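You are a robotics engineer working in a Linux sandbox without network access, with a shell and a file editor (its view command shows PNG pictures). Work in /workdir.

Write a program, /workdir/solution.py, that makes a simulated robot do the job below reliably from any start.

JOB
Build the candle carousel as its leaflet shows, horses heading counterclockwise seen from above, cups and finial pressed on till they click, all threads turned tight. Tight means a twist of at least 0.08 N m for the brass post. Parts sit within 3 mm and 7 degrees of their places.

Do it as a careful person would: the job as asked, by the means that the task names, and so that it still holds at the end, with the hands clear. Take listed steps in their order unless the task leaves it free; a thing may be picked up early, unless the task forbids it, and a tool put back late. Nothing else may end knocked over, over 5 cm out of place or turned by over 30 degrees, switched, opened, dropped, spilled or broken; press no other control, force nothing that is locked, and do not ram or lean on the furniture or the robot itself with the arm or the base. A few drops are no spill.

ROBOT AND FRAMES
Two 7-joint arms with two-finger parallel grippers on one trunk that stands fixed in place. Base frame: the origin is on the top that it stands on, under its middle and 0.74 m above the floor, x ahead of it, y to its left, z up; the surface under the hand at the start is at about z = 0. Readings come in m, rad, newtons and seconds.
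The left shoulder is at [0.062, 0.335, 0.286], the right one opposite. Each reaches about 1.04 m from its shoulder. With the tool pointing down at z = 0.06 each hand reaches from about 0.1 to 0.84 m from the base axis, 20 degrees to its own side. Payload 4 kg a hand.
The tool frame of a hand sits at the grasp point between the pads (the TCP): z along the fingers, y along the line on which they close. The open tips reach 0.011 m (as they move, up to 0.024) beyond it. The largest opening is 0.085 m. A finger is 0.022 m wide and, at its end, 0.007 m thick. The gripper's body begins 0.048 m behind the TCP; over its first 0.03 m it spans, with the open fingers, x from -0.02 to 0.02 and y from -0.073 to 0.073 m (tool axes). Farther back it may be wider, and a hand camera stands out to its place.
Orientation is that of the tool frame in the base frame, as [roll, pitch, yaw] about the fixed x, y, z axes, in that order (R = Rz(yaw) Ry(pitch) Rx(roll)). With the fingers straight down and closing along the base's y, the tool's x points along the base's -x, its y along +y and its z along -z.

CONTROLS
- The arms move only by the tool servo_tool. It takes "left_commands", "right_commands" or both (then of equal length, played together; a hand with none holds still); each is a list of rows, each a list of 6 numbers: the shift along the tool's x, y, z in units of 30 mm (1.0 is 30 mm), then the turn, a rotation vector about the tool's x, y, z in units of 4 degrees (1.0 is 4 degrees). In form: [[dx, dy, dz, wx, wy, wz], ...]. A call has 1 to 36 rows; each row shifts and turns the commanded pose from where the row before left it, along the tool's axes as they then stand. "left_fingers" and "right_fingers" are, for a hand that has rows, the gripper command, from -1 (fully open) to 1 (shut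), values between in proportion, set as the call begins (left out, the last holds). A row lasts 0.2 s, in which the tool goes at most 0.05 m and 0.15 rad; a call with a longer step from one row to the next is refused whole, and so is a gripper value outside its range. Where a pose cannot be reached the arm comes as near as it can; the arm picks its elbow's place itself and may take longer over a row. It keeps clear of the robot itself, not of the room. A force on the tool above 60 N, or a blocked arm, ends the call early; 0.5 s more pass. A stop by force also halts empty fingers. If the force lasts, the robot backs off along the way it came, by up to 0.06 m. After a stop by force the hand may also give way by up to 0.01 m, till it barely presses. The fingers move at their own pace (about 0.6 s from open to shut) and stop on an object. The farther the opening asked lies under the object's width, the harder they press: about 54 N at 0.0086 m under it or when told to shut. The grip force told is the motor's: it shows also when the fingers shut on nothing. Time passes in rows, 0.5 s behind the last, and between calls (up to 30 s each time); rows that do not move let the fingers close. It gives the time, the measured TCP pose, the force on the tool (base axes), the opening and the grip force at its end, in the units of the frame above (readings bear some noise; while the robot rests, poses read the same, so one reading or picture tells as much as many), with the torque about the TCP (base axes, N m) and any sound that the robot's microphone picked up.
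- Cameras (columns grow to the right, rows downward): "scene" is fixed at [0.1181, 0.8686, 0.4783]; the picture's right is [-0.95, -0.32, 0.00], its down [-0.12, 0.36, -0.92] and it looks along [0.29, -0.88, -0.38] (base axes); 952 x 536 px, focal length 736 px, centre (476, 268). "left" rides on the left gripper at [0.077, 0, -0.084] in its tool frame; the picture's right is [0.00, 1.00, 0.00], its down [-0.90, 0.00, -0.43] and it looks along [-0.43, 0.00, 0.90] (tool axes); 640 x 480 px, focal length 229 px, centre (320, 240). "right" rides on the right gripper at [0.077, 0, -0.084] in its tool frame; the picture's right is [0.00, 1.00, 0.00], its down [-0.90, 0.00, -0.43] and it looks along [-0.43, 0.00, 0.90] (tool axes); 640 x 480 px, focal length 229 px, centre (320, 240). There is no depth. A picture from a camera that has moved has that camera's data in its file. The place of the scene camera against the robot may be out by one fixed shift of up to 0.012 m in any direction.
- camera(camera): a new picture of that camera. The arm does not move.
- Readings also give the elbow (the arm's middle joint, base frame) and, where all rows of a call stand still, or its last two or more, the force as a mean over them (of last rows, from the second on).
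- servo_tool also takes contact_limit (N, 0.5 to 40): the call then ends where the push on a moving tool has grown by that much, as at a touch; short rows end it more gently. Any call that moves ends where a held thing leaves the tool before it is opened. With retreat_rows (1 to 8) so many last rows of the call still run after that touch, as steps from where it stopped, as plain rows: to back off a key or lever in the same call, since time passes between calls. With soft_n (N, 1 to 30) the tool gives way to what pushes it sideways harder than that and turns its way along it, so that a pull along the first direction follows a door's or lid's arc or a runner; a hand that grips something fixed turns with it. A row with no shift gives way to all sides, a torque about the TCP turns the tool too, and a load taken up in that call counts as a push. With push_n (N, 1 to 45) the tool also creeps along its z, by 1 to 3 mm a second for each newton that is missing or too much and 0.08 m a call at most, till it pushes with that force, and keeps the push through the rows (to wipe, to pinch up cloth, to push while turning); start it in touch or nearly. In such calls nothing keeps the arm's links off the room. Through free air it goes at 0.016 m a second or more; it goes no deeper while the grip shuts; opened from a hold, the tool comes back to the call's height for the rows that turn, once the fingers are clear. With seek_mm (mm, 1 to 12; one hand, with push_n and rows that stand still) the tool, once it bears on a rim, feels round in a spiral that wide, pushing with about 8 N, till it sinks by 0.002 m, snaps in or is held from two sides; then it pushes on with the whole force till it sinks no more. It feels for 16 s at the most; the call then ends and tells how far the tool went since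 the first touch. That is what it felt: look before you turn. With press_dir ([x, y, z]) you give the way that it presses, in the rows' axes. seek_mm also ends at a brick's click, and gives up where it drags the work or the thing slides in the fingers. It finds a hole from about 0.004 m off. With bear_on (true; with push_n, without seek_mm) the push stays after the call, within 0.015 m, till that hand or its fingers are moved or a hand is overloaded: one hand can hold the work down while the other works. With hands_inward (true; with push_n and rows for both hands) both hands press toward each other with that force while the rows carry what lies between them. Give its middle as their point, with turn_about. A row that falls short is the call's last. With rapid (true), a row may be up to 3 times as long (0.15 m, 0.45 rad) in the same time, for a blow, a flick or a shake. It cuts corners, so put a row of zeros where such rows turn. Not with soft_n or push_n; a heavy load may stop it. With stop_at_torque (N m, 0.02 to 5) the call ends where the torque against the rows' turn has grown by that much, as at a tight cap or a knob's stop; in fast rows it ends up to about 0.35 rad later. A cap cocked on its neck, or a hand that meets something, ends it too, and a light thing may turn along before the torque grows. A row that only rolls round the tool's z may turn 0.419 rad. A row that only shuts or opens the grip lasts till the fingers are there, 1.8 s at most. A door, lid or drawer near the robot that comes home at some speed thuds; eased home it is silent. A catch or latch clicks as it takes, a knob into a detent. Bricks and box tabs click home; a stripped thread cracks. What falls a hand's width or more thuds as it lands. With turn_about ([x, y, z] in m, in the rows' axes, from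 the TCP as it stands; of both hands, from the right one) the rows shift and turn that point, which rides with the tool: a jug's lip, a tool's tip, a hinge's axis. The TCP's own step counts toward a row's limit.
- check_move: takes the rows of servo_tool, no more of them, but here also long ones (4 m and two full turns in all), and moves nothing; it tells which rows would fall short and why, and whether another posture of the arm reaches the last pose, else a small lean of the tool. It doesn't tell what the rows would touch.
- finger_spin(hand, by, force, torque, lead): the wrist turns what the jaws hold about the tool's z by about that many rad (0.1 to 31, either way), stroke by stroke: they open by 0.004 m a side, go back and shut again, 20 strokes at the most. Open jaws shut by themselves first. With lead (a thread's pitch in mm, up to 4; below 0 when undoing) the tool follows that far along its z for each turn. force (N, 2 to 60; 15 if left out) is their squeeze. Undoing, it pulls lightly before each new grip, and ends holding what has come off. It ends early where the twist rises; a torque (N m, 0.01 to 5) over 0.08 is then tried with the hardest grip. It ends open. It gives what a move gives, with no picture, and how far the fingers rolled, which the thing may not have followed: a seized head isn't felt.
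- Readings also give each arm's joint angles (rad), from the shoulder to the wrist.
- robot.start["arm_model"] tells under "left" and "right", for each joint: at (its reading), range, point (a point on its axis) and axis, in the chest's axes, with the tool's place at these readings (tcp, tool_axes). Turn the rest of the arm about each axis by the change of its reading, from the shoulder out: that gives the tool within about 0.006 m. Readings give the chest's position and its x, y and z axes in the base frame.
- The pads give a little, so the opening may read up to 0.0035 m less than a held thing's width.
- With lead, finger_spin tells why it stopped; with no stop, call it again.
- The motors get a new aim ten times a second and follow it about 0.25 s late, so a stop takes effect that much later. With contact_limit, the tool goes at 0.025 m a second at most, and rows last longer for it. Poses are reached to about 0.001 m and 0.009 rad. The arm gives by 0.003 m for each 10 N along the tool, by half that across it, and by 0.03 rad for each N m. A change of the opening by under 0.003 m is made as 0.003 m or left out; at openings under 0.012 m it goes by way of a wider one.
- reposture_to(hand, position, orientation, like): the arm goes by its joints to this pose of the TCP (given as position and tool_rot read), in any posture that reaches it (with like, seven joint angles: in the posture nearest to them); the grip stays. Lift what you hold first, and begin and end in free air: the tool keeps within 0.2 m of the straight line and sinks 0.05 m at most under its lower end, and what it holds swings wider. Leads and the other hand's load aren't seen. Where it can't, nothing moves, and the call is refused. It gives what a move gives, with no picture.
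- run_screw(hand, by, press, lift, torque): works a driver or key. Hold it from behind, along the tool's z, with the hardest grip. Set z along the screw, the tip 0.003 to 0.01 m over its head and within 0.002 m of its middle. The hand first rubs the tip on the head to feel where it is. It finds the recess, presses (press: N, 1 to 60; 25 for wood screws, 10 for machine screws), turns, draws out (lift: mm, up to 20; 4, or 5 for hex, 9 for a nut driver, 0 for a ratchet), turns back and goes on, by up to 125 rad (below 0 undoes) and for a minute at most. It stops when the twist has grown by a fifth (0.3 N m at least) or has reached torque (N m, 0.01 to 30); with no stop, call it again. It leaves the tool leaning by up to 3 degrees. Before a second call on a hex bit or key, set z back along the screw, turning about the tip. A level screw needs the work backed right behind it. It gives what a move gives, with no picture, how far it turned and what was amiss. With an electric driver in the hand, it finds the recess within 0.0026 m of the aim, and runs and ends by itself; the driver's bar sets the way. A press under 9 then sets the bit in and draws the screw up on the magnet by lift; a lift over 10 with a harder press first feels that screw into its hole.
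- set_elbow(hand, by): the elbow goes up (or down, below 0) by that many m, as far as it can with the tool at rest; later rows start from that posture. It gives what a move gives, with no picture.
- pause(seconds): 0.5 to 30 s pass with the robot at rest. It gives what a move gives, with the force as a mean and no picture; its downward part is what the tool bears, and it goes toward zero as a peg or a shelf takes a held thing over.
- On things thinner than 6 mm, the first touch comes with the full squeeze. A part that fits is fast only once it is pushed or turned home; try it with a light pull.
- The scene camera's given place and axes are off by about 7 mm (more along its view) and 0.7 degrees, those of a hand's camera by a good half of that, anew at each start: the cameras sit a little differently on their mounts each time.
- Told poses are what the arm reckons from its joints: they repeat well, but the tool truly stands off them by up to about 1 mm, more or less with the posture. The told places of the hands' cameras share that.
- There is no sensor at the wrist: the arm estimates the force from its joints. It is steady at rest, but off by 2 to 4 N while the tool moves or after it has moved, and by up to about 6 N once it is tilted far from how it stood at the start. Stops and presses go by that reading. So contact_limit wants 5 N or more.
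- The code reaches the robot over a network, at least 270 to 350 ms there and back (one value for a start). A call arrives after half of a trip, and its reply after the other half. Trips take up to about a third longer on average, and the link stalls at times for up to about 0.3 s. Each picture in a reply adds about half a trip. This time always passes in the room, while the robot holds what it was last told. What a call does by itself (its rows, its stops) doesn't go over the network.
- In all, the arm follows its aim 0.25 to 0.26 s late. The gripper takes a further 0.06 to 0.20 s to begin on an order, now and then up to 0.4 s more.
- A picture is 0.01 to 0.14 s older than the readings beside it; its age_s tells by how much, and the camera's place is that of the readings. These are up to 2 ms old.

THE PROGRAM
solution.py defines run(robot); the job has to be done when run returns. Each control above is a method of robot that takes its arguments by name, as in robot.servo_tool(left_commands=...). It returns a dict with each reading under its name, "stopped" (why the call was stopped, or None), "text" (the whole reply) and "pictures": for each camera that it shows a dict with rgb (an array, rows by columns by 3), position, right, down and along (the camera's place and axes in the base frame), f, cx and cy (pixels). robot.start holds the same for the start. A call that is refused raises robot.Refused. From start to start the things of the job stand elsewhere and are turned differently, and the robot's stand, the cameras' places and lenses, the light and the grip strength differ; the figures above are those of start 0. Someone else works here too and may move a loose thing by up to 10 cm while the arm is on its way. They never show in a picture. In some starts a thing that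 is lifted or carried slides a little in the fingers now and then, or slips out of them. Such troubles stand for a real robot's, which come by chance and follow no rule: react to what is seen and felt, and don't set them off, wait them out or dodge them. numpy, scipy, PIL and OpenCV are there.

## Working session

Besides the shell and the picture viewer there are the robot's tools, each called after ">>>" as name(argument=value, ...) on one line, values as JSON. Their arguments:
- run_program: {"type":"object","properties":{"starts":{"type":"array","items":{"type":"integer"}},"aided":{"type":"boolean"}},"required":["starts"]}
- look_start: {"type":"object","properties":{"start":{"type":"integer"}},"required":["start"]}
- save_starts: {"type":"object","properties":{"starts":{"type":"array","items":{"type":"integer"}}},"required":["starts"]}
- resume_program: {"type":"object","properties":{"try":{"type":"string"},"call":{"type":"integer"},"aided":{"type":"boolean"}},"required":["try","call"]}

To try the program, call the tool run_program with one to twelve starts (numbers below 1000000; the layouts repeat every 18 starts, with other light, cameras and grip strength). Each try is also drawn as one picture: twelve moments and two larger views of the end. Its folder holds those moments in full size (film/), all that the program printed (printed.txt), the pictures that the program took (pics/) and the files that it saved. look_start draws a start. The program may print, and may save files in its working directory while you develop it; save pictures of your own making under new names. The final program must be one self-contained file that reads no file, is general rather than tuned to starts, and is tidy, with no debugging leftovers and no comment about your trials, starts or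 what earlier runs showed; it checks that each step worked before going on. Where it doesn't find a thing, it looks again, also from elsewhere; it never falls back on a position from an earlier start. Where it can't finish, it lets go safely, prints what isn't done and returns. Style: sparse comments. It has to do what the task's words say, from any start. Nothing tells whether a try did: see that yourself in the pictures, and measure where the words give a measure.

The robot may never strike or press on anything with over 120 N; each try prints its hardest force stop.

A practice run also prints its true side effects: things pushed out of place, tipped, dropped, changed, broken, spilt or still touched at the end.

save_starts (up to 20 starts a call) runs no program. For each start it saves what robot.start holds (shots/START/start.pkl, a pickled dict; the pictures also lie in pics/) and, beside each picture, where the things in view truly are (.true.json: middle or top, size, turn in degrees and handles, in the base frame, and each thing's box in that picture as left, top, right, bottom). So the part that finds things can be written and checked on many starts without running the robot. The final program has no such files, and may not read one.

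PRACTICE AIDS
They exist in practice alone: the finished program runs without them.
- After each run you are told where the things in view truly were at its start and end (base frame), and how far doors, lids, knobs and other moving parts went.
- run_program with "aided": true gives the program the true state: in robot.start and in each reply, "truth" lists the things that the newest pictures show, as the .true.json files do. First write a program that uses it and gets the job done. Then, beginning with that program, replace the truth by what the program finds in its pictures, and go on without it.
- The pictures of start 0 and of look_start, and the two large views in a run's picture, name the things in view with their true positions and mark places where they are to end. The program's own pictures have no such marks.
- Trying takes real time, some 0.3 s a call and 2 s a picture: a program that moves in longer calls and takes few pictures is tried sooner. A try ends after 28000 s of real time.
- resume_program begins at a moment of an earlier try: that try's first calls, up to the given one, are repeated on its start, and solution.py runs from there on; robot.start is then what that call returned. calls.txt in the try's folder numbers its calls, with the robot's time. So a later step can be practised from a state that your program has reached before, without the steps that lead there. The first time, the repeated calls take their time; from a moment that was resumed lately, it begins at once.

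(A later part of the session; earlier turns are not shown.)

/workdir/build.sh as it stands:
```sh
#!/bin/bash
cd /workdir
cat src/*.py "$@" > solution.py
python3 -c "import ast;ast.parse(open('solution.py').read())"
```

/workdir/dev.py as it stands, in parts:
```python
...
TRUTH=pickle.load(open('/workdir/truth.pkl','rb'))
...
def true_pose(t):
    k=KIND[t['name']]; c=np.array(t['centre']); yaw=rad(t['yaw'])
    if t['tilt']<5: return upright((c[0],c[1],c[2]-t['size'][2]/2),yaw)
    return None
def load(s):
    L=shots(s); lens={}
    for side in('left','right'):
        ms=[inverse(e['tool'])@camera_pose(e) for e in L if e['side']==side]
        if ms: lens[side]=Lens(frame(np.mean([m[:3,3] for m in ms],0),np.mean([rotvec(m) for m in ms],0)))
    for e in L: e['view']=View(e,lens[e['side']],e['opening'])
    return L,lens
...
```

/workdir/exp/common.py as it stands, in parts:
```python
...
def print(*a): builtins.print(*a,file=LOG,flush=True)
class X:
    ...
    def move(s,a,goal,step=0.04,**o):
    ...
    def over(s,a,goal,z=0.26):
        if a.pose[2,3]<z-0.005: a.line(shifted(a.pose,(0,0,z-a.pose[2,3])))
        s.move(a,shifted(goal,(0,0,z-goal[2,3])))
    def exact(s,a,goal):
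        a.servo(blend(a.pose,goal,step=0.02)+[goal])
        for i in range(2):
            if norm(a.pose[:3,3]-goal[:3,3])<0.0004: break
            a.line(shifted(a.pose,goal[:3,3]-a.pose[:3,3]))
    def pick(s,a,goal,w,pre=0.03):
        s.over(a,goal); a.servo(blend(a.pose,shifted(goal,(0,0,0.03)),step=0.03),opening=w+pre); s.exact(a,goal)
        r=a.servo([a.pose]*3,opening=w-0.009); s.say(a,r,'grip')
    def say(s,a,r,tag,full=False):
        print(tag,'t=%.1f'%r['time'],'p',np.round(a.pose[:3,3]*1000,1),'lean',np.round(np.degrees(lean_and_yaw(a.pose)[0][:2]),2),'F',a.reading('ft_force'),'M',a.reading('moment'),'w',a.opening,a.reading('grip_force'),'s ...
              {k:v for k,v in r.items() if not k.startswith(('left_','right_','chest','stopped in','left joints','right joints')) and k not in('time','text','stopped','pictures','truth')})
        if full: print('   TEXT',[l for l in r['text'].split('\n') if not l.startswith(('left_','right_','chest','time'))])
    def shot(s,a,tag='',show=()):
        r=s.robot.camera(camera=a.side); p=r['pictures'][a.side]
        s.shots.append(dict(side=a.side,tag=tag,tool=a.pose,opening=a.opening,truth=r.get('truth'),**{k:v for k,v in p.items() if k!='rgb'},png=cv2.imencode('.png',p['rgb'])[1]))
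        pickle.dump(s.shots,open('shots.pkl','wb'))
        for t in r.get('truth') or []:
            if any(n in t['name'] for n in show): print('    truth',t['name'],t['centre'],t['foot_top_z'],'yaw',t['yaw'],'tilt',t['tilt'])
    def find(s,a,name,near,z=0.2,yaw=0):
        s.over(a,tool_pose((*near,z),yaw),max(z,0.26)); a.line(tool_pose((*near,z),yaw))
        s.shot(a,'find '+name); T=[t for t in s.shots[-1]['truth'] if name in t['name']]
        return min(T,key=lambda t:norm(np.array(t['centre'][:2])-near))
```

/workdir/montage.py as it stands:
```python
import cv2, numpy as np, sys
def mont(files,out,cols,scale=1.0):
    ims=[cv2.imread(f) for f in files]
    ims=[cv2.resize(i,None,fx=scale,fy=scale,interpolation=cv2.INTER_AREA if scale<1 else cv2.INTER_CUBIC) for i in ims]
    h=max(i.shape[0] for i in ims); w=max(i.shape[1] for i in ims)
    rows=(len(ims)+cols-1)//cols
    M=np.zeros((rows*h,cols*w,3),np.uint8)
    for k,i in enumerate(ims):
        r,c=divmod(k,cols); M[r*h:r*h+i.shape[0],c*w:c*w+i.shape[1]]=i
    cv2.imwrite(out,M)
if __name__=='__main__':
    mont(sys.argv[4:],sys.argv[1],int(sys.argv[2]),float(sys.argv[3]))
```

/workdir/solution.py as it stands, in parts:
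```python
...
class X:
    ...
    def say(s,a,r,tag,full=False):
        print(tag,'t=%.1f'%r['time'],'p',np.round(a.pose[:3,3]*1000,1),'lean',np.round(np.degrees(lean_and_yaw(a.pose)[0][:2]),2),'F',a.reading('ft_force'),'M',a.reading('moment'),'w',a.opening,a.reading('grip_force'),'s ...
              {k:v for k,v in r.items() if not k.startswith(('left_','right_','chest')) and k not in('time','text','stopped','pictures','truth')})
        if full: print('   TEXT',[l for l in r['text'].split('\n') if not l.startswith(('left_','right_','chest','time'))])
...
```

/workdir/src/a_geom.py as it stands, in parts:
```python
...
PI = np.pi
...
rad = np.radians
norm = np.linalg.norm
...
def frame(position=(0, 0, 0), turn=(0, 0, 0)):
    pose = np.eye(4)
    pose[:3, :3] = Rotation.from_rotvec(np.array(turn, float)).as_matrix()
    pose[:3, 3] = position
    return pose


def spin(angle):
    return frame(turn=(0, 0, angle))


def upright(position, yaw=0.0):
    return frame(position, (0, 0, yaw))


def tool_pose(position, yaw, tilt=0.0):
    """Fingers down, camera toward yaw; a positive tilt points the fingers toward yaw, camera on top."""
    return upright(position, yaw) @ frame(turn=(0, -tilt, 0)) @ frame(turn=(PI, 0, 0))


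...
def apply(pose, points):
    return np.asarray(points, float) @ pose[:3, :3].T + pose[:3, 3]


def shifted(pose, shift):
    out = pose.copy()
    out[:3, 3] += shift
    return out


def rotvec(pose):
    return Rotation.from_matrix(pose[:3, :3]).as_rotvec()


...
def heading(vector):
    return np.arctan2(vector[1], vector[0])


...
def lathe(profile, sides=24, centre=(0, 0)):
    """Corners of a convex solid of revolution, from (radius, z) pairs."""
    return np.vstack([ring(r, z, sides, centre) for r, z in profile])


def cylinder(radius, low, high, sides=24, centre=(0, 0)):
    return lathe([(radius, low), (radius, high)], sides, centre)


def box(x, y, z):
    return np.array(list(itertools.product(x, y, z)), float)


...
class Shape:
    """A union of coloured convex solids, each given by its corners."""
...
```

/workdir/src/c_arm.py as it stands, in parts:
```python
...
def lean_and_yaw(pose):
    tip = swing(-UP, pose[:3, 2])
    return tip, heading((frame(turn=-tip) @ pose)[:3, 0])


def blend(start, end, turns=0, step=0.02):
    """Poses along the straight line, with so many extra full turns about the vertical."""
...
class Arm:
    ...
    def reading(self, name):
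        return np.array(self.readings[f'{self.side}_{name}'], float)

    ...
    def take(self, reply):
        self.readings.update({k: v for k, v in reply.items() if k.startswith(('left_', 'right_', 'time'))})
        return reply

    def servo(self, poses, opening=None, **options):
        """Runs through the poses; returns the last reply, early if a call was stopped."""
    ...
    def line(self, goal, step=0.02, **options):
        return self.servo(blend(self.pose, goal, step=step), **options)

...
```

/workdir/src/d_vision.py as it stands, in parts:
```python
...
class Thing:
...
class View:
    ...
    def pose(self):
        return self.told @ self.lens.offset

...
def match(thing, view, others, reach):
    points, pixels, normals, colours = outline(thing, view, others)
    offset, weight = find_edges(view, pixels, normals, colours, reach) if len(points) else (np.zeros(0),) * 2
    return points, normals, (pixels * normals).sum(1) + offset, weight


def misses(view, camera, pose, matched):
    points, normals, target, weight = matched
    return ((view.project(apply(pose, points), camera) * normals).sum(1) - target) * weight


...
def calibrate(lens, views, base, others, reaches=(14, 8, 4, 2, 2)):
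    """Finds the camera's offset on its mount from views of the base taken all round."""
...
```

```bash
cd /workdir && sed -i "s/if not k.startswith(('left_','right_','chest')) and/if not k.startswith(('left_','right_','chest','stopped in','left joints','right joints')) and/; s/'stop',r\['stopped'\],/'stop',(r['stopped'] or '')[:110],/" exp/common.py; grep -v '^ *TEXT' $(ls -d runs/*|tail -1)/log.txt | cut -c1-600
```

```text
[0.502, 0.236]
grip t=31.6 p [502.2 235.8 136.9] lean [ 0.21 -0.17] F [ 0.  -1.8  0.7] M [ 0.38  0.18 -0.27] w 0.0118 39.0 stop None {"left joints allow a turn about the tool's z of": [4.189, -3.84]}
    truth brass post [0.502, 0.236, 0.086] [0.0, 0.172] yaw 25.0 tilt 0
    truth brass post [0.334, -0.03, 0.249] [0.163, 0.335] yaw 26.0 tilt 0
    truth brass post [0.334, -0.029, 0.124] [0.038, 0.21] yaw 26.0 tilt 0
touch t=45.4 p [333.1 -30.  162.9] lean [-0.09 -0.  ] F [-0.5 -0.3  2.1] M [ 0.36  0.22 -0.24] w 0.0118 39.3 stop stopped in row 6 (left hand): the force on the tool changed by as much as was asked; the commanded pose now lies on the row's line, as far along as the tool got {"left joints allow a turn about the tool's z of": [5.061, -3.142], 'stopped in row 6 (left hand)': "the force on the tool changed by as much as was asked; the commanded pose now lies on the row's line, as far along as the tool got"}
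    truth carousel base [0.333, -0.03, 0.016] [0.0, 0.032] yaw -90.0 tilt 0
    truth brass post [0.333, -0.03, 0.112] [0.026, 0.197] yaw 26.0 tilt 0
seek t=63.4 p [337.4 -29.4 163.8] lean [ 0.5  -0.16] F [-4.2  3.9  8.9] M [ 0.59  0.2  -0.15] w 0.0118 39.1 stop None {"left joints allow a turn about the tool's z of": [5.061, -3.142], 'the left tool went since the first touch': [0.0041, 0.0007, 0.0009]}
    truth carousel base [0.335, -0.027, 0.018] [-0.002, 0.037] yaw -81.0 tilt 1
    truth brass post [0.337, -0.029, 0.113] [0.027, 0.199] yaw 30.0 tilt 1
spin t=87.3 p [349.6 -37.9 162.5] lean [-0.09 -0.23] F [-0.4 -1.6  0.1] M [ 0.18  0.33 -0.26] w 0.0185 0.1 stop None {'fingers rolled': 6.301, 'strokes': 3}
    truth carousel base [0.345, -0.038, 0.016] [0.0, 0.032] yaw -91.0 tilt 0
    truth brass post [0.345, -0.038, 0.111] [0.025, 0.196] yaw 33.0 tilt 0
spin t=118.9 p [347.7 -37.  161.6] lean [-0.09 -0.29] F [ 0.8 -1.1  0.7] M [ 0.22  0.26 -0.15] w 0.0185 0.1 stop None {'fingers rolled': 6.301, 'strokes': 3}
    truth carousel base [0.348, -0.037, 0.016] [0.0, 0.032] yaw -91.0 tilt 0
    truth brass post [0.348, -0.037, 0.109] [0.024, 0.195] yaw 32.0 tilt 0
spin t=158.3 p [347.9 -37.5 160.8] lean [ 0.14 -0.2 ] F [-0.4 -0.9  1.6] M [ 0.21  0.14 -0.05] w 0.0185 0.0 stop the twist at the wrist rose to the torque asked for {'fingers rolled': 5.637, 'strokes': 4}
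    truth carousel base [0.348, -0.037, 0.016] [0.0, 0.032] yaw -92.0 tilt 0
    truth brass post [0.348, -0.037, 0.108] [0.022, 0.194] yaw 27.0 tilt 0
spin t=170.2 p [348.  -37.5 160.6] lean [ 0.12 -0.12] F [ 0.7 -1.2  0.7] M [ 0.19  0.36 -0.26] w 0.0185 0.1 stop the twist at the wrist rose to the torque asked for {'fingers rolled': 0.017, 'strokes': 2}
    truth carousel base [0.348, -0.037, 0.016] [0.0, 0.032] yaw -92.0 tilt 0
    truth brass post [0.348, -0.037, 0.108] [0.022, 0.194] yaw 25.0 tilt 0
    truth carousel base [0.348, -0.037, 0.016] [0.0, 0.032] yaw -92.0 tilt 0
    truth brass post [0.348, -0.037, 0.108] [0.022, 0.194] yaw 25.0 tilt 0
```

```bash
cd /workdir && tail -12 runs/011_start0/calls.txt; cat > exp/post2.py <<'E'

def run(robot):
    print(list(robot.start))
    x=X(robot); L,R=x.L,x.R
    r=L.servo([L.pose]*3,opening=0.0); x.say(L,r,'grip')
    for sgn in (1,1,1,1,1,1,1,1,-1,-1,-1,-1,-1,-1,-1,-1,-1,-1,-1,-1):
        r=L.take(robot.servo_tool(left_commands=[[0,0,0,0,0,0.5*sgn]]+[[0]*6]*3)); print(sgn,'yaw',np.round(np.degrees(lean_and_yaw(L.pose)[1]),1),L.reading('moment'),L.reading('ft_force'),r.get('heard'))
        r=robot.camera(camera='left'); print('     ',[(t['name'][-4:],t['yaw'],t['centre']) for t in r['truth'] if t['name'][-4:] in('post','base')])
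E
./build.sh exp/common.py exp/post2.py
```

```text
24 63.7 s camera
25 87.3 s finger_spin
26 87.7 s camera
27 118.9 s finger_spin
28 119.4 s camera
29 158.3 s finger_spin
30 158.8 s camera
31 170.2 s finger_spin
32 170.7 s camera
33 172.7 s servo_tool
34 174.6 s servo_tool
35 175.1 s camera
```

>>> resume_program(try="011_start0", call=31, aided=true)

```text
start 0: the program ran to its end; ended at 217 s after 41 calls; force stops 0; side effects: carousel post is still touched; picture: runs/012_start0/film.png
truly, at the start (base frame, m): carousel base middle [0.333, -0.03, 0.016], turned -90.0 degrees; carousel turntable middle [0.392, 0.383, 0.067], turned -85.0 degrees; carousel horse middle [0.115, 0.107, 0.029], turned -131.0 degrees; carousel horse middle [0.259, 0.245, 0.029], turned 148.0 degrees; carousel horse middle [0.174, 0.248, 0.029], turned -86.0 degrees; striped canopy middle [0.387, 0.197, 0.021], turned 53.0 degrees; wooden fan middle [0.433, -0.255, 0.013], turned -80.0 degrees; short red candle middle [0.262, 0.138, 0.027], turned 148.0 degrees; short red candle middle [0.478, 0.018, 0.027], turned -32.0 degrees; short red candle middle [0.196, -0.068, 0.027], turned -175.0 degrees; short red candle middle [0.159, -0.06, 0.027], turned 72.0 degrees; brass post middle [0.502, 0.236, 0.086], turned 25.0 degrees; yellow finial middle [0.496, -0.045, 0.012], turned 75.0 degrees; candle cup middle [0.135, -0.005, 0.013], turned 162.0 degrees; candle cup middle [0.164, -0.183, 0.013], turned -58.0 degrees; candle cup middle [0.206, -0.272, 0.013], turned -134.0 degrees
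truly, at the end (base frame, m): carousel base middle [0.348, -0.037, 0.016], turned -92.0 degrees; carousel turntable middle [0.392, 0.383, 0.067], turned -85.0 degrees; carousel horse middle [0.115, 0.107, 0.029], turned -131.0 degrees; carousel horse middle [0.259, 0.245, 0.029], turned 148.0 degrees; carousel horse middle [0.174, 0.248, 0.029], turned -86.0 degrees; striped canopy middle [0.387, 0.197, 0.021], turned 53.0 degrees; wooden fan middle [0.433, -0.255, 0.013], turned -80.0 degrees; short red candle middle [0.262, 0.138, 0.027], turned 148.0 degrees; short red candle middle [0.478, 0.018, 0.027], turned -32.0 degrees; short red candle middle [0.196, -0.068, 0.027], turned -175.0 degrees; short red candle middle [0.159, -0.06, 0.027], turned 72.0 degrees; brass post middle [0.348, -0.037, 0.108], turned 48.0 degrees; yellow finial middle [0.496, -0.045, 0.012], turned 75.0 degrees; candle cup middle [0.135, -0.005, 0.013], turned 162.0 degrees; candle cup middle [0.164, -0.183, 0.013], turned -58.0 degrees; candle cup middle [0.206, -0.272, 0.013], turned -134.0 degrees
```

```bash
cd /workdir && cat $(ls -d runs/*|tail -1)/log.txt | cut -c1-700
```

```text
['stopped', 'text', 'time', 'left_position', 'left_tool_rot', 'left_ft_force', 'left_mean force', 'left_moment', 'left_width', 'left_grip_force', 'left_joint angles', 'left_elbow', 'right_position', 'right_tool_rot', 'right_ft_force', 'right_mean force', 'right_moment', 'right_width', 'right_grip_force', 'right_joint angles', 'right_elbow', 'chest position', 'chest axes', 'fingers rolled', 'strokes', 'truth', 'pictures', 'arm_model']
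grip t=172.1 p [348.  -37.4 160.5] lean [ 0.18 -0.15] F [ 0.8 -1.2  0.8] M [ 0.18  0.36 -0.29] w 0.0118 53.6 stop  {}
1 yaw -125.3 [ 0.14  0.19 -0.06] [ 0.1 -1.3  0.6] None
      [('base', -92.0, [0.348, -0.037, 0.016]), ('post', 24.0, [0.348, -0.037, 0.108])]
1 yaw -127.4 [ 0.17  0.2  -0.04] [-0.5 -1.   1.2] None
      [('base', -92.0, [0.348, -0.037, 0.016]), ('post', 24.0, [0.348, -0.037, 0.108])]
1 yaw -129.2 [ 0.33  0.04 -0.04] [-0.3 -0.8  1.6] None
      [('base', -92.0, [0.348, -0.037, 0.016]), ('post', 24.0, [0.348, -0.037, 0.108])]
1 yaw -131.3 [ 0.33  0.21 -0.08] [ 0.8 -1.4  0.1] None
      [('base', -92.0, [0.348, -0.037, 0.016]), ('post', 24.0, [0.348, -0.037, 0.108])]
1 yaw -133.3 [ 0.12  0.13 -0.09] [0.8 0.  0. ] None
      [('base', -92.0, [0.348, -0.037, 0.016]), ('post', 24.0, [0.348, -0.037, 0.108])]
1 yaw -135.3 [ 0.21  0.24 -0.13] [-0.4  0.   0.4] None
      [('base', -92.0, [0.348, -0.037, 0.016]), ('post', 24.0, [0.348, -0.037, 0.108])]
1 yaw -137.3 [ 0.24  0.2  -0.16] [-0.2 -1.1  0.8] None
      [('base', -92.0, [0.348, -0.037, 0.016]), ('post', 24.0, [0.348, -0.037, 0.108])]
1 yaw -139.6 [ 0.29  0.21 -0.09] [ 0.  -1.2  0.4] None
      [('base', -92.0, [0.348, -0.037, 0.016]), ('post', 24.0, [0.348, -0.037, 0.108])]
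-1 yaw -137.8 [ 0.26  0.22 -0.31] [-0.4 -0.9  0.7] None
      [('base', -92.0, [0.348, -0.037, 0.016]), ('post', 26.0, [0.348, -0.037, 0.108])]
-1 yaw -135.8 [ 0.19  0.19 -0.32] [ 0.  -0.4 -1. ] None
      [('base', -92.0, [0.348, -0.037, 0.016]), ('post', 28.0, [0.348, -0.037, 0.108])]
-1 yaw -133.8 [ 0.08  0.16 -0.47] [-0.3 -0.1  0.6] None
      [('base', -92.0, [0.348, -0.037, 0.016]), ('post', 30.0, [0.348, -0.037, 0.108])]
-1 yaw -132.0 [ 0.2   0.27 -0.54] [ 0.  -0.2  0.9] None
      [('base', -92.0, [0.348, -0.037, 0.016]), ('post', 32.0, [0.348, -0.037, 0.108])]
-1 yaw -129.9 [ 0.11  0.15 -0.32] [-0.9  0.1  1.6] None
      [('base', -92.0, [0.348, -0.037, 0.016]), ('post', 34.0, [0.348, -0.037, 0.108])]
-1 yaw -127.9 [ 0.38  0.02 -0.28] [-1.7 -1.   1.6] None
      [('base', -92.0, [0.348, -0.037, 0.016]), ('post', 36.0, [0.348, -0.037, 0.108])]
-1 yaw -125.8 [ 0.28  0.11 -0.2 ] [-1.2 -1.8  0.1] None
      [('base', -92.0, [0.348, -0.037, 0.016]), ('post', 38.0, [0.348, -0.037, 0.108])]
-1 yaw -123.7 [ 0.17 -0.14 -0.09] [-1.5 -1.8  0.3] None
      [('base', -92.0, [0.348, -0.037, 0.016]), ('post', 40.0, [0.348, -0.037, 0.108])]
-1 yaw -121.7 [ 0.34 -0.06 -0.16] [-1.2 -1.5 -0.1] None
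      [('base', -92.0, [0.348, -0.037, 0.016]), ('post', 42.0, [0.348, -0.037, 0.108])]
-1 yaw -119.7 [ 0.66  0.   -0.11] [-1.1 -2.1  0.4] None
      [('base', -92.0, [0.348, -0.037, 0.016]), ('post', 44.0, [0.348, -0.037, 0.108])]
-1 yaw -118.0 [ 0.71  0.06 -0.14] [-0.8 -2.3  1.1] None
      [('base', -92.0, [0.348, -0.037, 0.016]), ('post', 46.0, [0.348, -0.037, 0.108])]
-1 yaw -115.8 [ 0.48  0.24 -0.43] [-0.1 -1.8  0.1] None
      [('base', -92.0, [0.348, -0.037, 0.016]), ('post', 48.0, [0.348, -0.037, 0.108])]
```

```bash
cd /workdir && cat > exp/post2.py <<'E'

def run(robot):
    x=X(robot); L,R=x.L,x.R
    for T in (0.1,0.14,0.17,0.2,0.25,0.3,0.4,0.6):
        r=L.take(robot.finger_spin(hand='left',by=1.0,force=40,torque=T,lead=1.0)); x.say(L,r,f'spin {T}')
        r=robot.camera(camera='left'); print('     ',[(t['name'][-4:],t['yaw'],t['centre']) for t in r['truth'] if t['name'][-4:] in('post','base')])
E
./build.sh exp/common.py exp/post2.py
```

```text
(no output)
```

>>> resume_program(try="011_start0", call=31, aided=true)

```text
start 0: the program ran to its end; ended at 268 s after 16 calls; force stops 0; side effects: none; picture: runs/013_start0/film.png
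truly, at the start (base frame, m): carousel base middle [0.333, -0.03, 0.016], turned -90.0 degrees; carousel turntable middle [0.392, 0.383, 0.067], turned -85.0 degrees; carousel horse middle [0.115, 0.107, 0.029], turned -131.0 degrees; carousel horse middle [0.259, 0.245, 0.029], turned 148.0 degrees; carousel horse middle [0.174, 0.248, 0.029], turned -86.0 degrees; striped canopy middle [0.387, 0.197, 0.021], turned 53.0 degrees; wooden fan middle [0.433, -0.255, 0.013], turned -80.0 degrees; short red candle middle [0.262, 0.138, 0.027], turned 148.0 degrees; short red candle middle [0.478, 0.018, 0.027], turned -32.0 degrees; short red candle middle [0.196, -0.068, 0.027], turned -175.0 degrees; short red candle middle [0.159, -0.06, 0.027], turned 72.0 degrees; brass post middle [0.502, 0.236, 0.086], turned 25.0 degrees; yellow finial middle [0.496, -0.045, 0.012], turned 75.0 degrees; candle cup middle [0.135, -0.005, 0.013], turned 162.0 degrees; candle cup middle [0.164, -0.183, 0.013], turned -58.0 degrees; candle cup middle [0.206, -0.272, 0.013], turned -134.0 degrees
truly, at the end (base frame, m): carousel base middle [0.348, -0.036, 0.016], turned -96.0 degrees; carousel turntable middle [0.392, 0.383, 0.067], turned -85.0 degrees; carousel horse middle [0.115, 0.107, 0.029], turned -131.0 degrees; carousel horse middle [0.259, 0.245, 0.029], turned 148.0 degrees; carousel horse middle [0.174, 0.248, 0.029], turned -86.0 degrees; striped canopy middle [0.387, 0.197, 0.021], turned 53.0 degrees; wooden fan middle [0.433, -0.255, 0.013], turned -80.0 degrees; short red candle middle [0.262, 0.138, 0.027], turned 148.0 degrees; short red candle middle [0.478, 0.018, 0.027], turned -32.0 degrees; short red candle middle [0.196, -0.068, 0.027], turned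 -175.0 degrees; short red candle middle [0.159, -0.06, 0.027], turned 72.0 degrees; brass post middle [0.348, -0.036, 0.108], turned 19.0 degrees; yellow finial middle [0.496, -0.045, 0.012], turned 75.0 degrees; candle cup middle [0.135, -0.005, 0.013], turned 162.0 degrees; candle cup middle [0.164, -0.183, 0.013], turned -58.0 degrees; candle cup middle [0.206, -0.272, 0.013], turned -134.0 degrees
```

```bash
cd /workdir && cat $(ls -d runs/*|tail -1)/log.txt | cut -c1-700
```

```text
spin 0.1 t=182.2 p [348.  -37.4 160.4] lean [ 0.13 -0.12] F [-0.8 -1.1 -0.1] M [ 0.3   0.12 -0.4 ] w 0.0185 0.1 stop the twist at the wrist rose to the torque asked for {'fingers rolled': 0.0, 'strokes': 2}
      [('base', -92.0, [0.348, -0.037, 0.016]), ('post', 25.0, [0.348, -0.037, 0.108])]
spin 0.14 t=194.7 p [348.  -37.4 160.1] lean [ 0.16 -0.07] F [-0.5 -0.8 -0.7] M [ 0.31  0.09 -0.18] w 0.0185 0.1 stop the twist at the wrist rose to the torque asked for {'fingers rolled': 0.017, 'strokes': 2}
      [('base', -92.0, [0.348, -0.037, 0.016]), ('post', 24.0, [0.348, -0.037, 0.108])]
spin 0.17 t=206.7 p [347.8 -37.3 159.8] lean [ 0.12 -0.12] F [-1.3 -0.9  0.5] M [ 0.3  -0.02 -0.18] w 0.0185 0.1 stop the twist at the wrist rose to the torque asked for {'fingers rolled': 0.035, 'strokes': 2}
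      [('base', -92.0, [0.348, -0.037, 0.016]), ('post', 24.0, [0.348, -0.037, 0.108])]
spin 0.2 t=220.8 p [347.8 -37.2 159.6] lean [ 0.11 -0.14] F [ 0.1 -1.7  0.9] M [ 0.32  0.22 -0.15] w 0.0185 0.0 stop the twist at the wrist rose to the torque asked for {'fingers rolled': 0.349, 'strokes': 2}
      [('base', -92.0, [0.348, -0.037, 0.016]), ('post', 24.0, [0.348, -0.037, 0.108])]
spin 0.25 t=229.7 p [348.2 -37.  159.5] lean [ 0.06 -0.09] F [ 0.  -1.3  0.5] M [ 0.45  0.34 -0.25] w 0.0185 0.0 stop  {'fingers rolled': 0.995, 'strokes': 1}
      [('base', -93.0, [0.348, -0.037, 0.016]), ('post', 23.0, [0.348, -0.037, 0.108])]
spin 0.3 t=238.1 p [348.5 -37.2 159.4] lean [0.22 0.06] F [-1.4  0.  -0.1] M [ 0.13  0.19 -0.16] w 0.0185 0.1 stop  {'fingers rolled': 0.995, 'strokes': 1}
      [('base', -93.0, [0.349, -0.037, 0.016]), ('post', 22.0, [0.349, -0.037, 0.108])]
spin 0.4 t=253.7 p [348.4 -37.  159.4] lean [0.11 0.05] F [ 0.2 -0.9  0.6] M [ 0.24  0.22 -0.09] w 0.0185 0.0 stop  {'fingers rolled': 0.995, 'strokes': 1}
      [('base', -94.0, [0.348, -0.037, 0.016]), ('post', 22.0, [0.348, -0.037, 0.108])]
spin 0.6 t=267.5 p [348.6 -36.7 159.4] lean [0.15 0.13] F [-0.9 -0.9  0.9] M [ 0.3   0.08 -0.19] w 0.0185 0.1 stop  {'fingers rolled': 0.995, 'strokes': 1}
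      [('base', -96.0, [0.348, -0.036, 0.016]), ('post', 19.0, [0.348, -0.036, 0.108])]
```

```bash
cd /workdir
cat >> exp/common.py <<'E'
    def side(s,b,target,az,z=None,d=0.16,tilt=65,tag='side',show=()):
        p=np.array(target,float)-d*np.array([np.cos(az),np.sin(az),0])*np.sin(rad(tilt))+np.array([0,0,d*np.cos(rad(tilt))])
        g=tool_pose(p,az,rad(tilt)); s.move(b,g); s.shot(b,tag,show)
E
cat > exp/tt.py <<'E'

def run(robot):
    x=X(robot); L,R=x.L,x.R
    B=np.array([0.348,-0.037]); 
    t=x.find(L,'turntable',(0.392,0.383),0.26); c=t['centre'][:2]; print(c)
    x.pick(L,tool_pose((*c,0.122),0),0.022)
    x.shot(L,'tt gripped',['turntable'])
    x.over(L,tool_pose((*B,0.1),0),0.34); x.shot(L,'tt carried',['turntable','post'])
    o=B+(0.002,0)
    x.exact(L,tool_pose((*o,0.122+0.2),0)); x.shot(L,'tt above',['turntable'])
    r=L.line(tool_pose((*o,0.122+0.16),0),step=0.004,contact_limit=6); x.say(L,r,'touch')
    x.shot(L,'tt touch',['turntable','post','base'])
    if r['stopped']:
        r=L.servo([L.pose]*3,push_n=8,seek_mm=3); x.say(L,r,'seek')
        x.shot(L,'tt seek',['turntable','post','base'])
    r=L.line(shifted(L.pose,(0,0,0.122+0.03-L.pose[2,3])),step=0.005,contact_limit=8,soft_n=2); x.say(L,r,'down')
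    x.shot(L,'tt down',['turntable','post','base'])
    L.servo([L.pose]*3,opening=0.045); L.line(shifted(L.pose,(0,0,0.1))); x.shot(L,'tt done',['turntable','post','base'])
E
./build.sh exp/common.py exp/tt.py
```

```text
(no output)
```

>>> resume_program(try="011_start0", call=35, aided=true)

```text
start 0: the program ran to its end; ended at 213 s after 22 calls; force stops 0; side effects: none; picture: runs/014_start0/film.png
truly, at the start (base frame, m): carousel base middle [0.333, -0.03, 0.016], turned -90.0 degrees; carousel turntable middle [0.392, 0.383, 0.067], turned -85.0 degrees; carousel horse middle [0.115, 0.107, 0.029], turned -131.0 degrees; carousel horse middle [0.259, 0.245, 0.029], turned 148.0 degrees; carousel horse middle [0.174, 0.248, 0.029], turned -86.0 degrees; striped canopy middle [0.387, 0.197, 0.021], turned 53.0 degrees; wooden fan middle [0.433, -0.255, 0.013], turned -80.0 degrees; short red candle middle [0.262, 0.138, 0.027], turned 148.0 degrees; short red candle middle [0.478, 0.018, 0.027], turned -32.0 degrees; short red candle middle [0.196, -0.068, 0.027], turned -175.0 degrees; short red candle middle [0.159, -0.06, 0.027], turned 72.0 degrees; brass post middle [0.502, 0.236, 0.086], turned 25.0 degrees; yellow finial middle [0.496, -0.045, 0.012], turned 75.0 degrees; candle cup middle [0.135, -0.005, 0.013], turned 162.0 degrees; candle cup middle [0.164, -0.183, 0.013], turned -58.0 degrees; candle cup middle [0.206, -0.272, 0.013], turned -134.0 degrees
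truly, at the end (base frame, m): carousel base middle [0.348, -0.037, 0.016], turned -92.0 degrees; carousel turntable middle [0.348, -0.037, 0.103], turned -84.0 degrees; carousel horse middle [0.115, 0.107, 0.029], turned -131.0 degrees; carousel horse middle [0.259, 0.245, 0.029], turned 148.0 degrees; carousel horse middle [0.174, 0.248, 0.029], turned -86.0 degrees; striped canopy middle [0.387, 0.197, 0.021], turned 53.0 degrees; wooden fan middle [0.433, -0.255, 0.013], turned -80.0 degrees; short red candle middle [0.262, 0.138, 0.027], turned 148.0 degrees; short red candle middle [0.478, 0.018, 0.027], turned -32.0 degrees; short red candle middle [0.196, -0.068, 0.027], turned -175.0 degrees; short red candle middle [0.159, -0.06, 0.027], turned 72.0 degrees; brass post middle [0.348, -0.037, 0.108], turned 25.0 degrees; yellow finial middle [0.496, -0.045, 0.012], turned 75.0 degrees; candle cup middle [0.135, -0.005, 0.013], turned 162.0 degrees; candle cup middle [0.164, -0.183, 0.013], turned -58.0 degrees; candle cup middle [0.206, -0.272, 0.013], turned -134.0 degrees
```

```bash
cd /workdir && cat $(ls -d runs/*|tail -1)/log.txt | cut -c1-700
```

```text
[0.392, 0.383]
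grip t=187.2 p [392.  383.2 122.3] lean [0.09 0.  ] F [-0.4 -1.1  1. ] M [ 0.02  0.14 -0.21] w 0.0192 31.7 stop  {}
    truth carousel turntable [0.391, 0.383, 0.067] [0.0, 0.134] yaw -85.0 tilt 0
    truth carousel turntable [0.348, -0.038, 0.285] [0.218, 0.352] yaw -85.0 tilt 0
    truth brass post [0.348, -0.037, 0.108] [0.022, 0.194] yaw 25.0 tilt 0
    truth carousel turntable [0.35, -0.038, 0.267] [0.2, 0.335] yaw -84.0 tilt 0
touch t=201.5 p [349.8 -36.9 281.7] lean [0.09 0.11] F [-0.5 -0.2 -0.1] M [ 0.33  0.16 -0.09] w 0.0192 31.6 stop  {}
    truth carousel base [0.348, -0.037, 0.016] [0.0, 0.032] yaw -92.0 tilt 0
    truth carousel turntable [0.349, -0.037, 0.226] [0.159, 0.294] yaw -84.0 tilt 1
    truth brass post [0.348, -0.037, 0.108] [0.022, 0.194] yaw 25.0 tilt 0
down t=208.1 p [348.7 -37.4 158.5] lean [-0.21  0.12] F [ 0.  -0.2  3. ] M [ 0.55  0.32 -0.11] w 0.0192 31.5 stop stopped in row 26 (left hand): the force on the tool changed by as much as was asked; the commanded pose now l {}
    truth carousel base [0.348, -0.037, 0.016] [0.0, 0.032] yaw -92.0 tilt 0
    truth carousel turntable [0.348, -0.037, 0.103] [0.036, 0.171] yaw -84.0 tilt 0
    truth brass post [0.348, -0.037, 0.108] [0.022, 0.194] yaw 25.0 tilt 0
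    truth carousel base [0.348, -0.037, 0.016] [0.0, 0.032] yaw -92.0 tilt 0
    truth carousel turntable [0.348, -0.037, 0.103] [0.036, 0.17] yaw -84.0 tilt 0
    truth brass post [0.348, -0.037, 0.108] [0.022, 0.194] yaw 25.0 tilt 0
```

```bash
cd /workdir
tail -3 runs/014_start0/calls.txt; cat > exp/horse.py <<'E'

def run(robot):
    x=X(robot); L,R=x.L,x.R
    B=np.array([0.348,-0.037]); 
    t=x.find(L,'horse',(0.259,0.245),0.2); H=upright((*t['centre'][:2],0),rad(t['yaw'])); print(t)
    G=tool_pose((-0.004,0,0.026),0,rad(50))@frame((0,0,-0.016))
    g=H@G
    x.over(L,g,0.26); L.servo(blend(L.pose,shifted(g,(0,0,0.06))),opening=0.035); x.shot(L,'horse pre',['horse']); x.exact(L,g)
    r=L.servo([L.pose]*3,opening=0.003); x.say(L,r,'grip'); x.shot(L,'horse grip',['horse'])
    a=rad(66); P=upright((*(B+0.04*np.array([np.cos(a),np.sin(a)])),0.042),a+PI/2)
    g=P@G
    x.over(L,g,0.26); x.exact(L,shifted(g,(0,0,0.03))); x.shot(L,'horse above',['horse','turntable'])
    r=L.line(shifted(g,(0,0,-0.008)),step=0.003,contact_limit=6); x.say(L,r,'touch'); x.shot(L,'horse touch',['horse','turntable'])
    L.servo([L.pose]*3,opening=0.025); x.shot(L,'horse open',['horse','turntable']); L.line(shifted(L.pose,(0,0,0.15))); x.shot(L,'horse done',['horse','turntable'])
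    x.move(L,tool_pose((*(B+(-0.07,0)),0.24),0)); x.shot(L,'top')
E
./build.sh exp/common.py exp/horse.py
```

```text
55 210.5 s servo_tool
56 212.3 s servo_tool
57 212.7 s camera
```

>>> resume_program(try="014_start0", call=57, aided=true)

```text
start 0: the program crashed; ended at 246 s after 15 calls; force stops 0; side effects: carousel horse2 is still touched; picture: runs/015_start0/film.png
truly, at the start (base frame, m): carousel base middle [0.333, -0.03, 0.016], turned -90.0 degrees; carousel turntable middle [0.392, 0.383, 0.067], turned -85.0 degrees; carousel horse middle [0.115, 0.107, 0.029], turned -131.0 degrees; carousel horse middle [0.259, 0.245, 0.029], turned 148.0 degrees; carousel horse middle [0.174, 0.248, 0.029], turned -86.0 degrees; striped canopy middle [0.387, 0.197, 0.021], turned 53.0 degrees; wooden fan middle [0.433, -0.255, 0.013], turned -80.0 degrees; short red candle middle [0.262, 0.138, 0.027], turned 148.0 degrees; short red candle middle [0.478, 0.018, 0.027], turned -32.0 degrees; short red candle middle [0.196, -0.068, 0.027], turned -175.0 degrees; short red candle middle [0.159, -0.06, 0.027], turned 72.0 degrees; brass post middle [0.502, 0.236, 0.086], turned 25.0 degrees; yellow finial middle [0.496, -0.045, 0.012], turned 75.0 degrees; candle cup middle [0.135, -0.005, 0.013], turned 162.0 degrees; candle cup middle [0.164, -0.183, 0.013], turned -58.0 degrees; candle cup middle [0.206, -0.272, 0.013], turned -134.0 degrees
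truly, at the end (base frame, m): carousel base middle [0.348, -0.037, 0.016], turned -92.0 degrees; carousel turntable middle [0.348, -0.037, 0.103], turned -84.0 degrees; carousel horse middle [0.115, 0.107, 0.029], turned -131.0 degrees; carousel horse middle [0.329, 0.087, 0.247], turned -147.0 degrees; carousel horse middle [0.174, 0.248, 0.029], turned -86.0 degrees; striped canopy middle [0.387, 0.197, 0.021], turned 53.0 degrees; wooden fan middle [0.433, -0.255, 0.013], turned -80.0 degrees; short red candle middle [0.262, 0.138, 0.027], turned 148.0 degrees; short red candle middle [0.478, 0.018, 0.027], turned -32.0 degrees; short red candle middle [0.196, -0.068, 0.027], turned -175.0 degrees; short red candle middle [0.159, -0.06, 0.027], turned 72.0 degrees; brass post middle [0.348, -0.037, 0.108], turned 25.0 degrees; yellow finial middle [0.496, -0.045, 0.012], turned 75.0 degrees; candle cup middle [0.135, -0.005, 0.013], turned 162.0 degrees; candle cup middle [0.164, -0.183, 0.013], turned -58.0 degrees; candle cup middle [0.206, -0.272, 0.013], turned -134.0 degrees
Traceback (most recent call last):
  File "solution.py", line 615, in run
    x.over(L,g,0.26); x.exact(L,shifted(g,(0,0,0.03))); x.shot(L,'horse above',['horse','turntable'])
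    ~~~~~~^^^^^^^^^^
  File "solution.py", line 578, in over
    s.move(a,shifted(goal,(0,0,z-goal[2,3])))
    ~~~~~~^^^^^^^^^^^^^^^^^^^^^^^^^^^^^^^^^^^
  File "solution.py", line 573, in move
    r=a.servo(best[1],**o)
  File "solution.py", line 277, in servo
    reply = self.take(self.robot.servo_tool(**{f'{self.side}_commands': rows}, **options))
                      ~~~~~~~~~~~~~~~~~~~~~^^^^^^^^^^^^^^^^^^^^^^^^^^^^^^^^^^^^^^^^^^^^^^
Refused: row 1 steps farther than a row can; nothing moved
```

```bash
cd /workdir && D=$(ls -d runs/*|tail -1); cat $D/log.txt | cut -c1-400; python3 montage.py v/a.png 3 0.8 $(ls $D/pics/*left.png | tail -6)
```

```text
{'name': 'carousel horse', 'centre': [0.259, 0.245, 0.029], 'size': [0.046, 0.014, 0.057], 'yaw': 148.0, 'tilt': 0, 'foot_top_z': [0.0, 0.057]}
    truth carousel horse [0.115, 0.107, 0.029] [0.0, 0.057] yaw -131.0 tilt 0
    truth carousel horse [0.259, 0.245, 0.029] [0.0, 0.057] yaw 148.0 tilt 0
    truth carousel horse [0.174, 0.248, 0.029] [0.0, 0.057] yaw -86.0 tilt 0
grip t=234.1 p [272.4 236.4  36.2] lean [26.4  42.08] F [-3.  -1.1  0.8] M [ 0.33 -0.29 -0.56] w 0.0118 44.1 stop  {}
    truth carousel horse [0.115, 0.107, 0.029] [0.0, 0.057] yaw -131.0 tilt 0
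    truth carousel horse [0.259, 0.245, 0.029] [0.0, 0.057] yaw 148.0 tilt 0
    truth carousel horse [0.174, 0.248, 0.029] [0.0, 0.057] yaw -86.0 tilt 0
```

View /workdir/v/a.png

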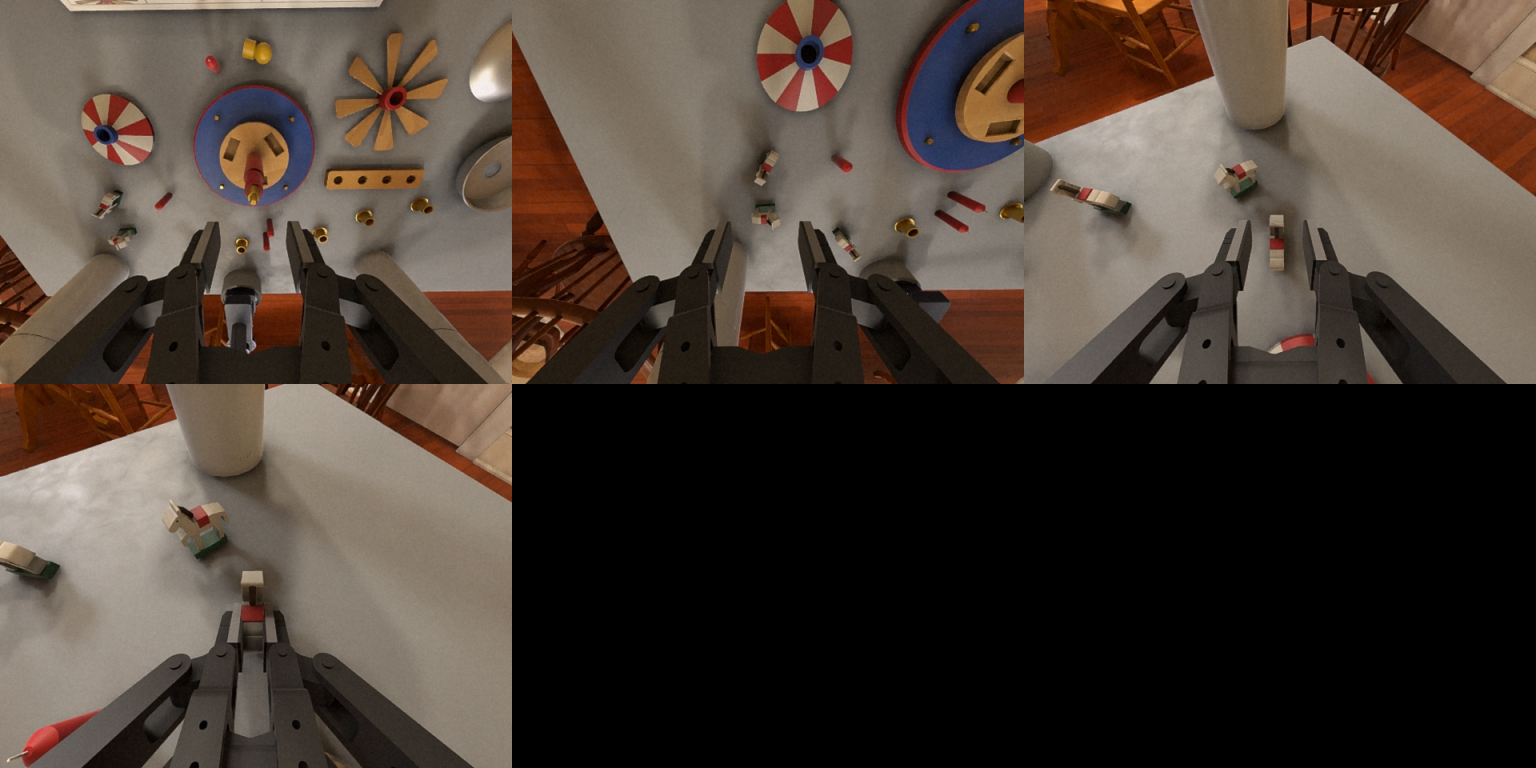

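```bash
cd /workdir && cat > dims.py <<'E'
from dev import *
import dev, inspect, json
A=PI/4+np.arange(4)*PI/2
def base(d): return [('red',cylinder(d['R'],0,d['h1'],96)),('blue',cylinder(d['Rb'],d['h1'],22,96))]+[('gold',cylinder(d['rs'],22,d['hs'],12,d['Rs']*np.array([np.cos(a),np.sin(a)]))) for a in A]+[('gold',cylinder(d['rc'],22,32,12))]
def cup(d): return [('gold',lathe([(d['R0'],0),(17,d['h'])],32)),('gold',cylinder(d['r'],d['h'],26,32))]
def candle(d): return [('red',lathe([(d['r'],0),(d['r'],d['h']),(d['r2'],d['h2'])],24))]
def post(d): return [('gold',cylinder(d['R'],0,14,12)),('gold',cylinder(d['r'],14,d['h'],16)),('gold',cylinder(d['r2'],d['h'],172,12))]
def turntable(d): return [('gold',cylinder(d['R'],0,d['h'],48)),('red',cylinder(d['r'],d['h'],d['h2'],24)),('red',cylinder(d['r2'],d['h2'],134,24))]+[('shade',apply(spin(a),box((d['a'],d['b']),(-d['w'],d['w']),(d['h']-1,d['h']+0.1)))) for a in rad([30,150,270])]
def canopy(d):
    out=[]
    for k in range(12):
        a=rad(30*k+np.linspace(0,30,5)); u=np.c_[np.cos(a),np.sin(a)]
        out.append((('red','white')[k%2],np.vstack([np.c_[r*u,np.full(5,z)] for r,z in((d['R'],0),(d['R'],d['h']),(d['r']-0.5,d['h2']),(d['r']-0.5,0))])))
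    return out+[('blue',cylinder(d['r'],d['h2']-2,42,24))]
def fan(d):
    pts=np.array([(x,y*np.cos(d['p'])-t*np.sin(d['p']),d['z']+y*np.sin(d['p'])+t*np.cos(d['p'])) for x,y in((12,d['a']),(12,d['b']),(d['L']-4,d['c']),(d['L']-4,d['e']),(d['L'],d['c']+3),(d['L'],d['e']-3)) for t in(-1,1)])
    return [('gold',apply(spin(k*PI/4),pts)) for k in range(8)]+[('red',cylinder(d['r'],0,26,24))]
def finial(d):
    a=np.linspace(-1.1,1.5,8)
    return [('gold',cylinder(d['r'],0,d['h'],24)),('gold',lathe(zip(d['R']*np.cos(a),d['z']+d['R']*np.sin(a)),24))]
D=dict(base=dict(R=106,h1=20,Rb=104,rs=3.5,hs=29.5,Rs=85,rc=3.5),cup=dict(R0=15,h=4,r=10.3),candle=dict(r=7,h=44,r2=2,h2=48),
 post=dict(R=14.5,r=6,h=160,r2=3.5),turntable=dict(R=56,h=12,r=12,h2=100,r2=9.8,a=32,b=48,w=18),canopy=dict(R=58,h=8,r=14.5,h2=31),
 fan=dict(p=0.5,z=9,a=-3,b=3,c=-14,e=14,L=83,r=14),finial=dict(r=10.5,h=17,R=12,z=28))
if os.path.exists('dims.json'): D.update(json.load(open('dims.json')))
BUILD=dict(base=base,cup=cup,candle=candle,post=post,turntable=turntable,canopy=canopy,fan=fan,finial=finial)
SH={k:Shape(BUILD[k](D[k])) for k in D}
dev.SHAPES=SH
def jac(kind,pts):
    d=D[kind]; c0=[np.array(c,float)/1000 for _,c in BUILD[kind](d)]
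    J=[np.stack([(np.array(BUILD[kind]({**d,k:d[k]+0.01})[i][1],float)/1000-c0[i])/0.01 for k in d],-1) for i in range(len(c0))]
    C=np.vstack(c0); J=np.vstack(J); I,K=[],[]
    o=0
    for c in c0:
        i,k=np.triu_indices(len(c),1); I.append(i+o); K.append(k+o); o+=len(c)
    I,K=np.concatenate(I),np.concatenate(K)
    a,b=C[I].astype(np.float32),(C[K]-C[I]).astype(np.float32); bb=(b*b).sum(1)+1e-12
    def f(pts):
        out=[]
        for p in pts.astype(np.float32):
            s=np.clip(((p-a)*b).sum(1)/bb,0,1); m=(norm(a+s[:,None]*b-p,axis=1)+1e-5*np.sqrt(bb)).argmin()
            out.append(J[I[m]]*(1-s[m])+J[K[m]]*s[m])
        return np.array(out).reshape(-1,3,len(d))
    return f
def step(kind,inst,reach,prior=2.0):
    """inst: list of (thing,views,others). one Gauss-Newton step over dims, poses marginalised"""
    f=jac(kind,None); n=len(D[kind]); H=np.eye(n)/prior**2; g=np.zeros(n); res=[]
    if 'p' in D[kind]: H[0,0]=1/0.1**2
    for t,views,others in inst:
        Js,rs=[],[]
        for v in views:
            m=match(t,v,others,reach)
            if len(m[0])==0: continue
            sub=slice(None,None,3 if kind=='base' else 1); 
            if kind=='base': keep=(np.arange(len(m[0]))%4==0)|(np.hypot(*m[0][:,:2].T)<0.095); m=tuple(x[keep] for x in m)
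            r=misses(v,v.pose,t.pose,m); dP=f(m[0])
            cols=[(misses(v,v.pose,t.pose,(m[0]+dP[:,:,k]*0.1,)+m[1:])-r)/0.1 for k in range(n)]
            for e in (frame((1e-4,0,0)),frame((0,1e-4,0)),spin(1e-3)):
                p=frame(t.pose[:3,3])@e@frame(-t.pose[:3,3])@t.pose
                cols.append((misses(v,v.pose,p,m)-r)/0.1)
            w=1/np.sqrt(1+(r/(0.25*reach))**2); Js.append(np.array(cols).T*w[:,None]); rs.append(r*w); res+=list(r[m[3]>0.5])
        if not Js: continue
        J=np.vstack(Js); r=np.concatenate(rs); h=J.T@J+np.diag([0]*n+[0.01]*3); b=J.T@r
        S=h[:n,n:]@np.linalg.inv(h[n:,n:]); H+=h[:n,:n]-S@h[n:,:n]; g+=b[:n]-S@b[n:]
    dx=-np.linalg.solve(H,g)
    for k,v in zip(D[kind],dx): D[kind][k]=round(float(D[kind][k]+v),3)
    SH[kind]=Shape(BUILD[kind](D[kind]))
    for t,_,_ in inst: t.shape=SH[kind]
    print(kind,D[kind],'res %.2f'%np.median(np.abs(res)),flush=True)
    json.dump(D,open('dims.json','w'))
if __name__=='__main__':
  S={s:load(s) for s in (0,2,3,5,6)}
  for s,(L,lens) in S.items():
      for e in L:
          if e['tag']!='roll': del e['view']
          del e['rgb']
  bases={}
  for it in range(5):
    inst=[]
    for s,(L,lens) in S.items():
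      for side in lens:
        b=bases.setdefault((s,side),Thing('base',true_pose([t for t in TRUTH[s] if t['name']=='carousel base'][0])))
        V=[e['view'] for e in L if e['side']==side and e['tag']=='roll']
        r=calibrate(lens[side],V,b,[],*([] if it==0 else [(3,2)]))
        if it==4: print(s,side,round(r,2),np.round(lens[side].offset[:3,3]*1000,1),np.round(np.degrees(rotvec(lens[side].offset)),2),np.round(b.pose[:2,3]*1000,1),np.round(np.degrees(heading(b.pose[:3,0])),1),[(t['centre'][:2],t['yaw']) for t in TRUTH[s] if t['name']=='carousel base'])
        inst.append((b,V,[]))
    step('base',inst,2)
E
time python3 dims.py
```

```text
base {'R': 107.088, 'h1': 19.411, 'Rb': 103.782, 'rs': 3.238, 'hs': 29.699, 'Rs': 85.263, 'rc': 3.436} res 0.50
base {'R': 107.288, 'h1': 19.267, 'Rb': 103.63, 'rs': 3.112, 'hs': 30.011, 'Rs': 85.269, 'rc': 3.431} res 0.31
base {'R': 107.347, 'h1': 19.163, 'Rb': 103.582, 'rs': 3.046, 'hs': 30.114, 'Rs': 85.281, 'rc': 3.425} res 0.24
base {'R': 107.362, 'h1': 19.103, 'Rb': 103.563, 'rs': 3.011, 'hs': 30.145, 'Rs': 85.29, 'rc': 3.419} res 0.23
0 left 0.13 [ 7.1 -3.   0.3] [-0.11 -1.45  3.34] [332.9 -30. ] -93.3 [([0.333, -0.03], -90.0)]
0 right 0.14 [-5.   0.8 -6.4] [-0.14  1.86 -4.18] [333.7 -30.4] -85.5 [([0.333, -0.03], -90.0)]
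2 left 0.14 [ 1.1  5.9 -6.1] [-0.22  0.44  0.07] [332.1  70. ] -90.3 [([0.333, 0.07], -90.0)]
2 right 0.15 [ 3.3  5.7 -1.3] [-0.09  0.58 -0.18] [334.   70.1] -89.9 [([0.333, 0.07], -90.0)]
3 left 0.14 [-1.6  1.  -3. ] [ 0.01  0.09 -0.16] [334.   68.9] -89.7 [([0.333, 0.07], -90.0)]
3 right 0.14 [  2.7   0.6 -12.2] [-0.29  0.07  0.2 ] [332.8  70.4] -90.6 [([0.333, 0.07], -90.0)]
5 left 0.15 [2.7 3.4 2.1] [0.37 0.09 0.13] [ 335.  -141.9] -89.6 [([0.335, -0.142], -89.0)]
5 right 0.13 [  1.8  -1.9 -14.4] [ 0.03  0.04 -0.13] [ 336.5 -142.5] -89.3 [([0.335, -0.142], -89.0)]
6 left 0.15 [ 1.8  4.5 -3.8] [-0.24  0.21 -0.09] [333.3 170.9] -90.0 [([0.333, 0.17], -90.0)]
6 right 0.15 [-5.2  0.   1.5] [ 0.05  1.98 -3.44] [333.6 169.2] -86.3 [([0.333, 0.17], -90.0)]
base {'R': 107.364, 'h1': 19.068, 'Rb': 103.551, 'rs': 2.99, 'hs': 30.154, 'Rs': 85.296, 'rc': 3.416} res 0.23
real	1m32.530s
user	2m21.793s
sys	0m2.336s
```

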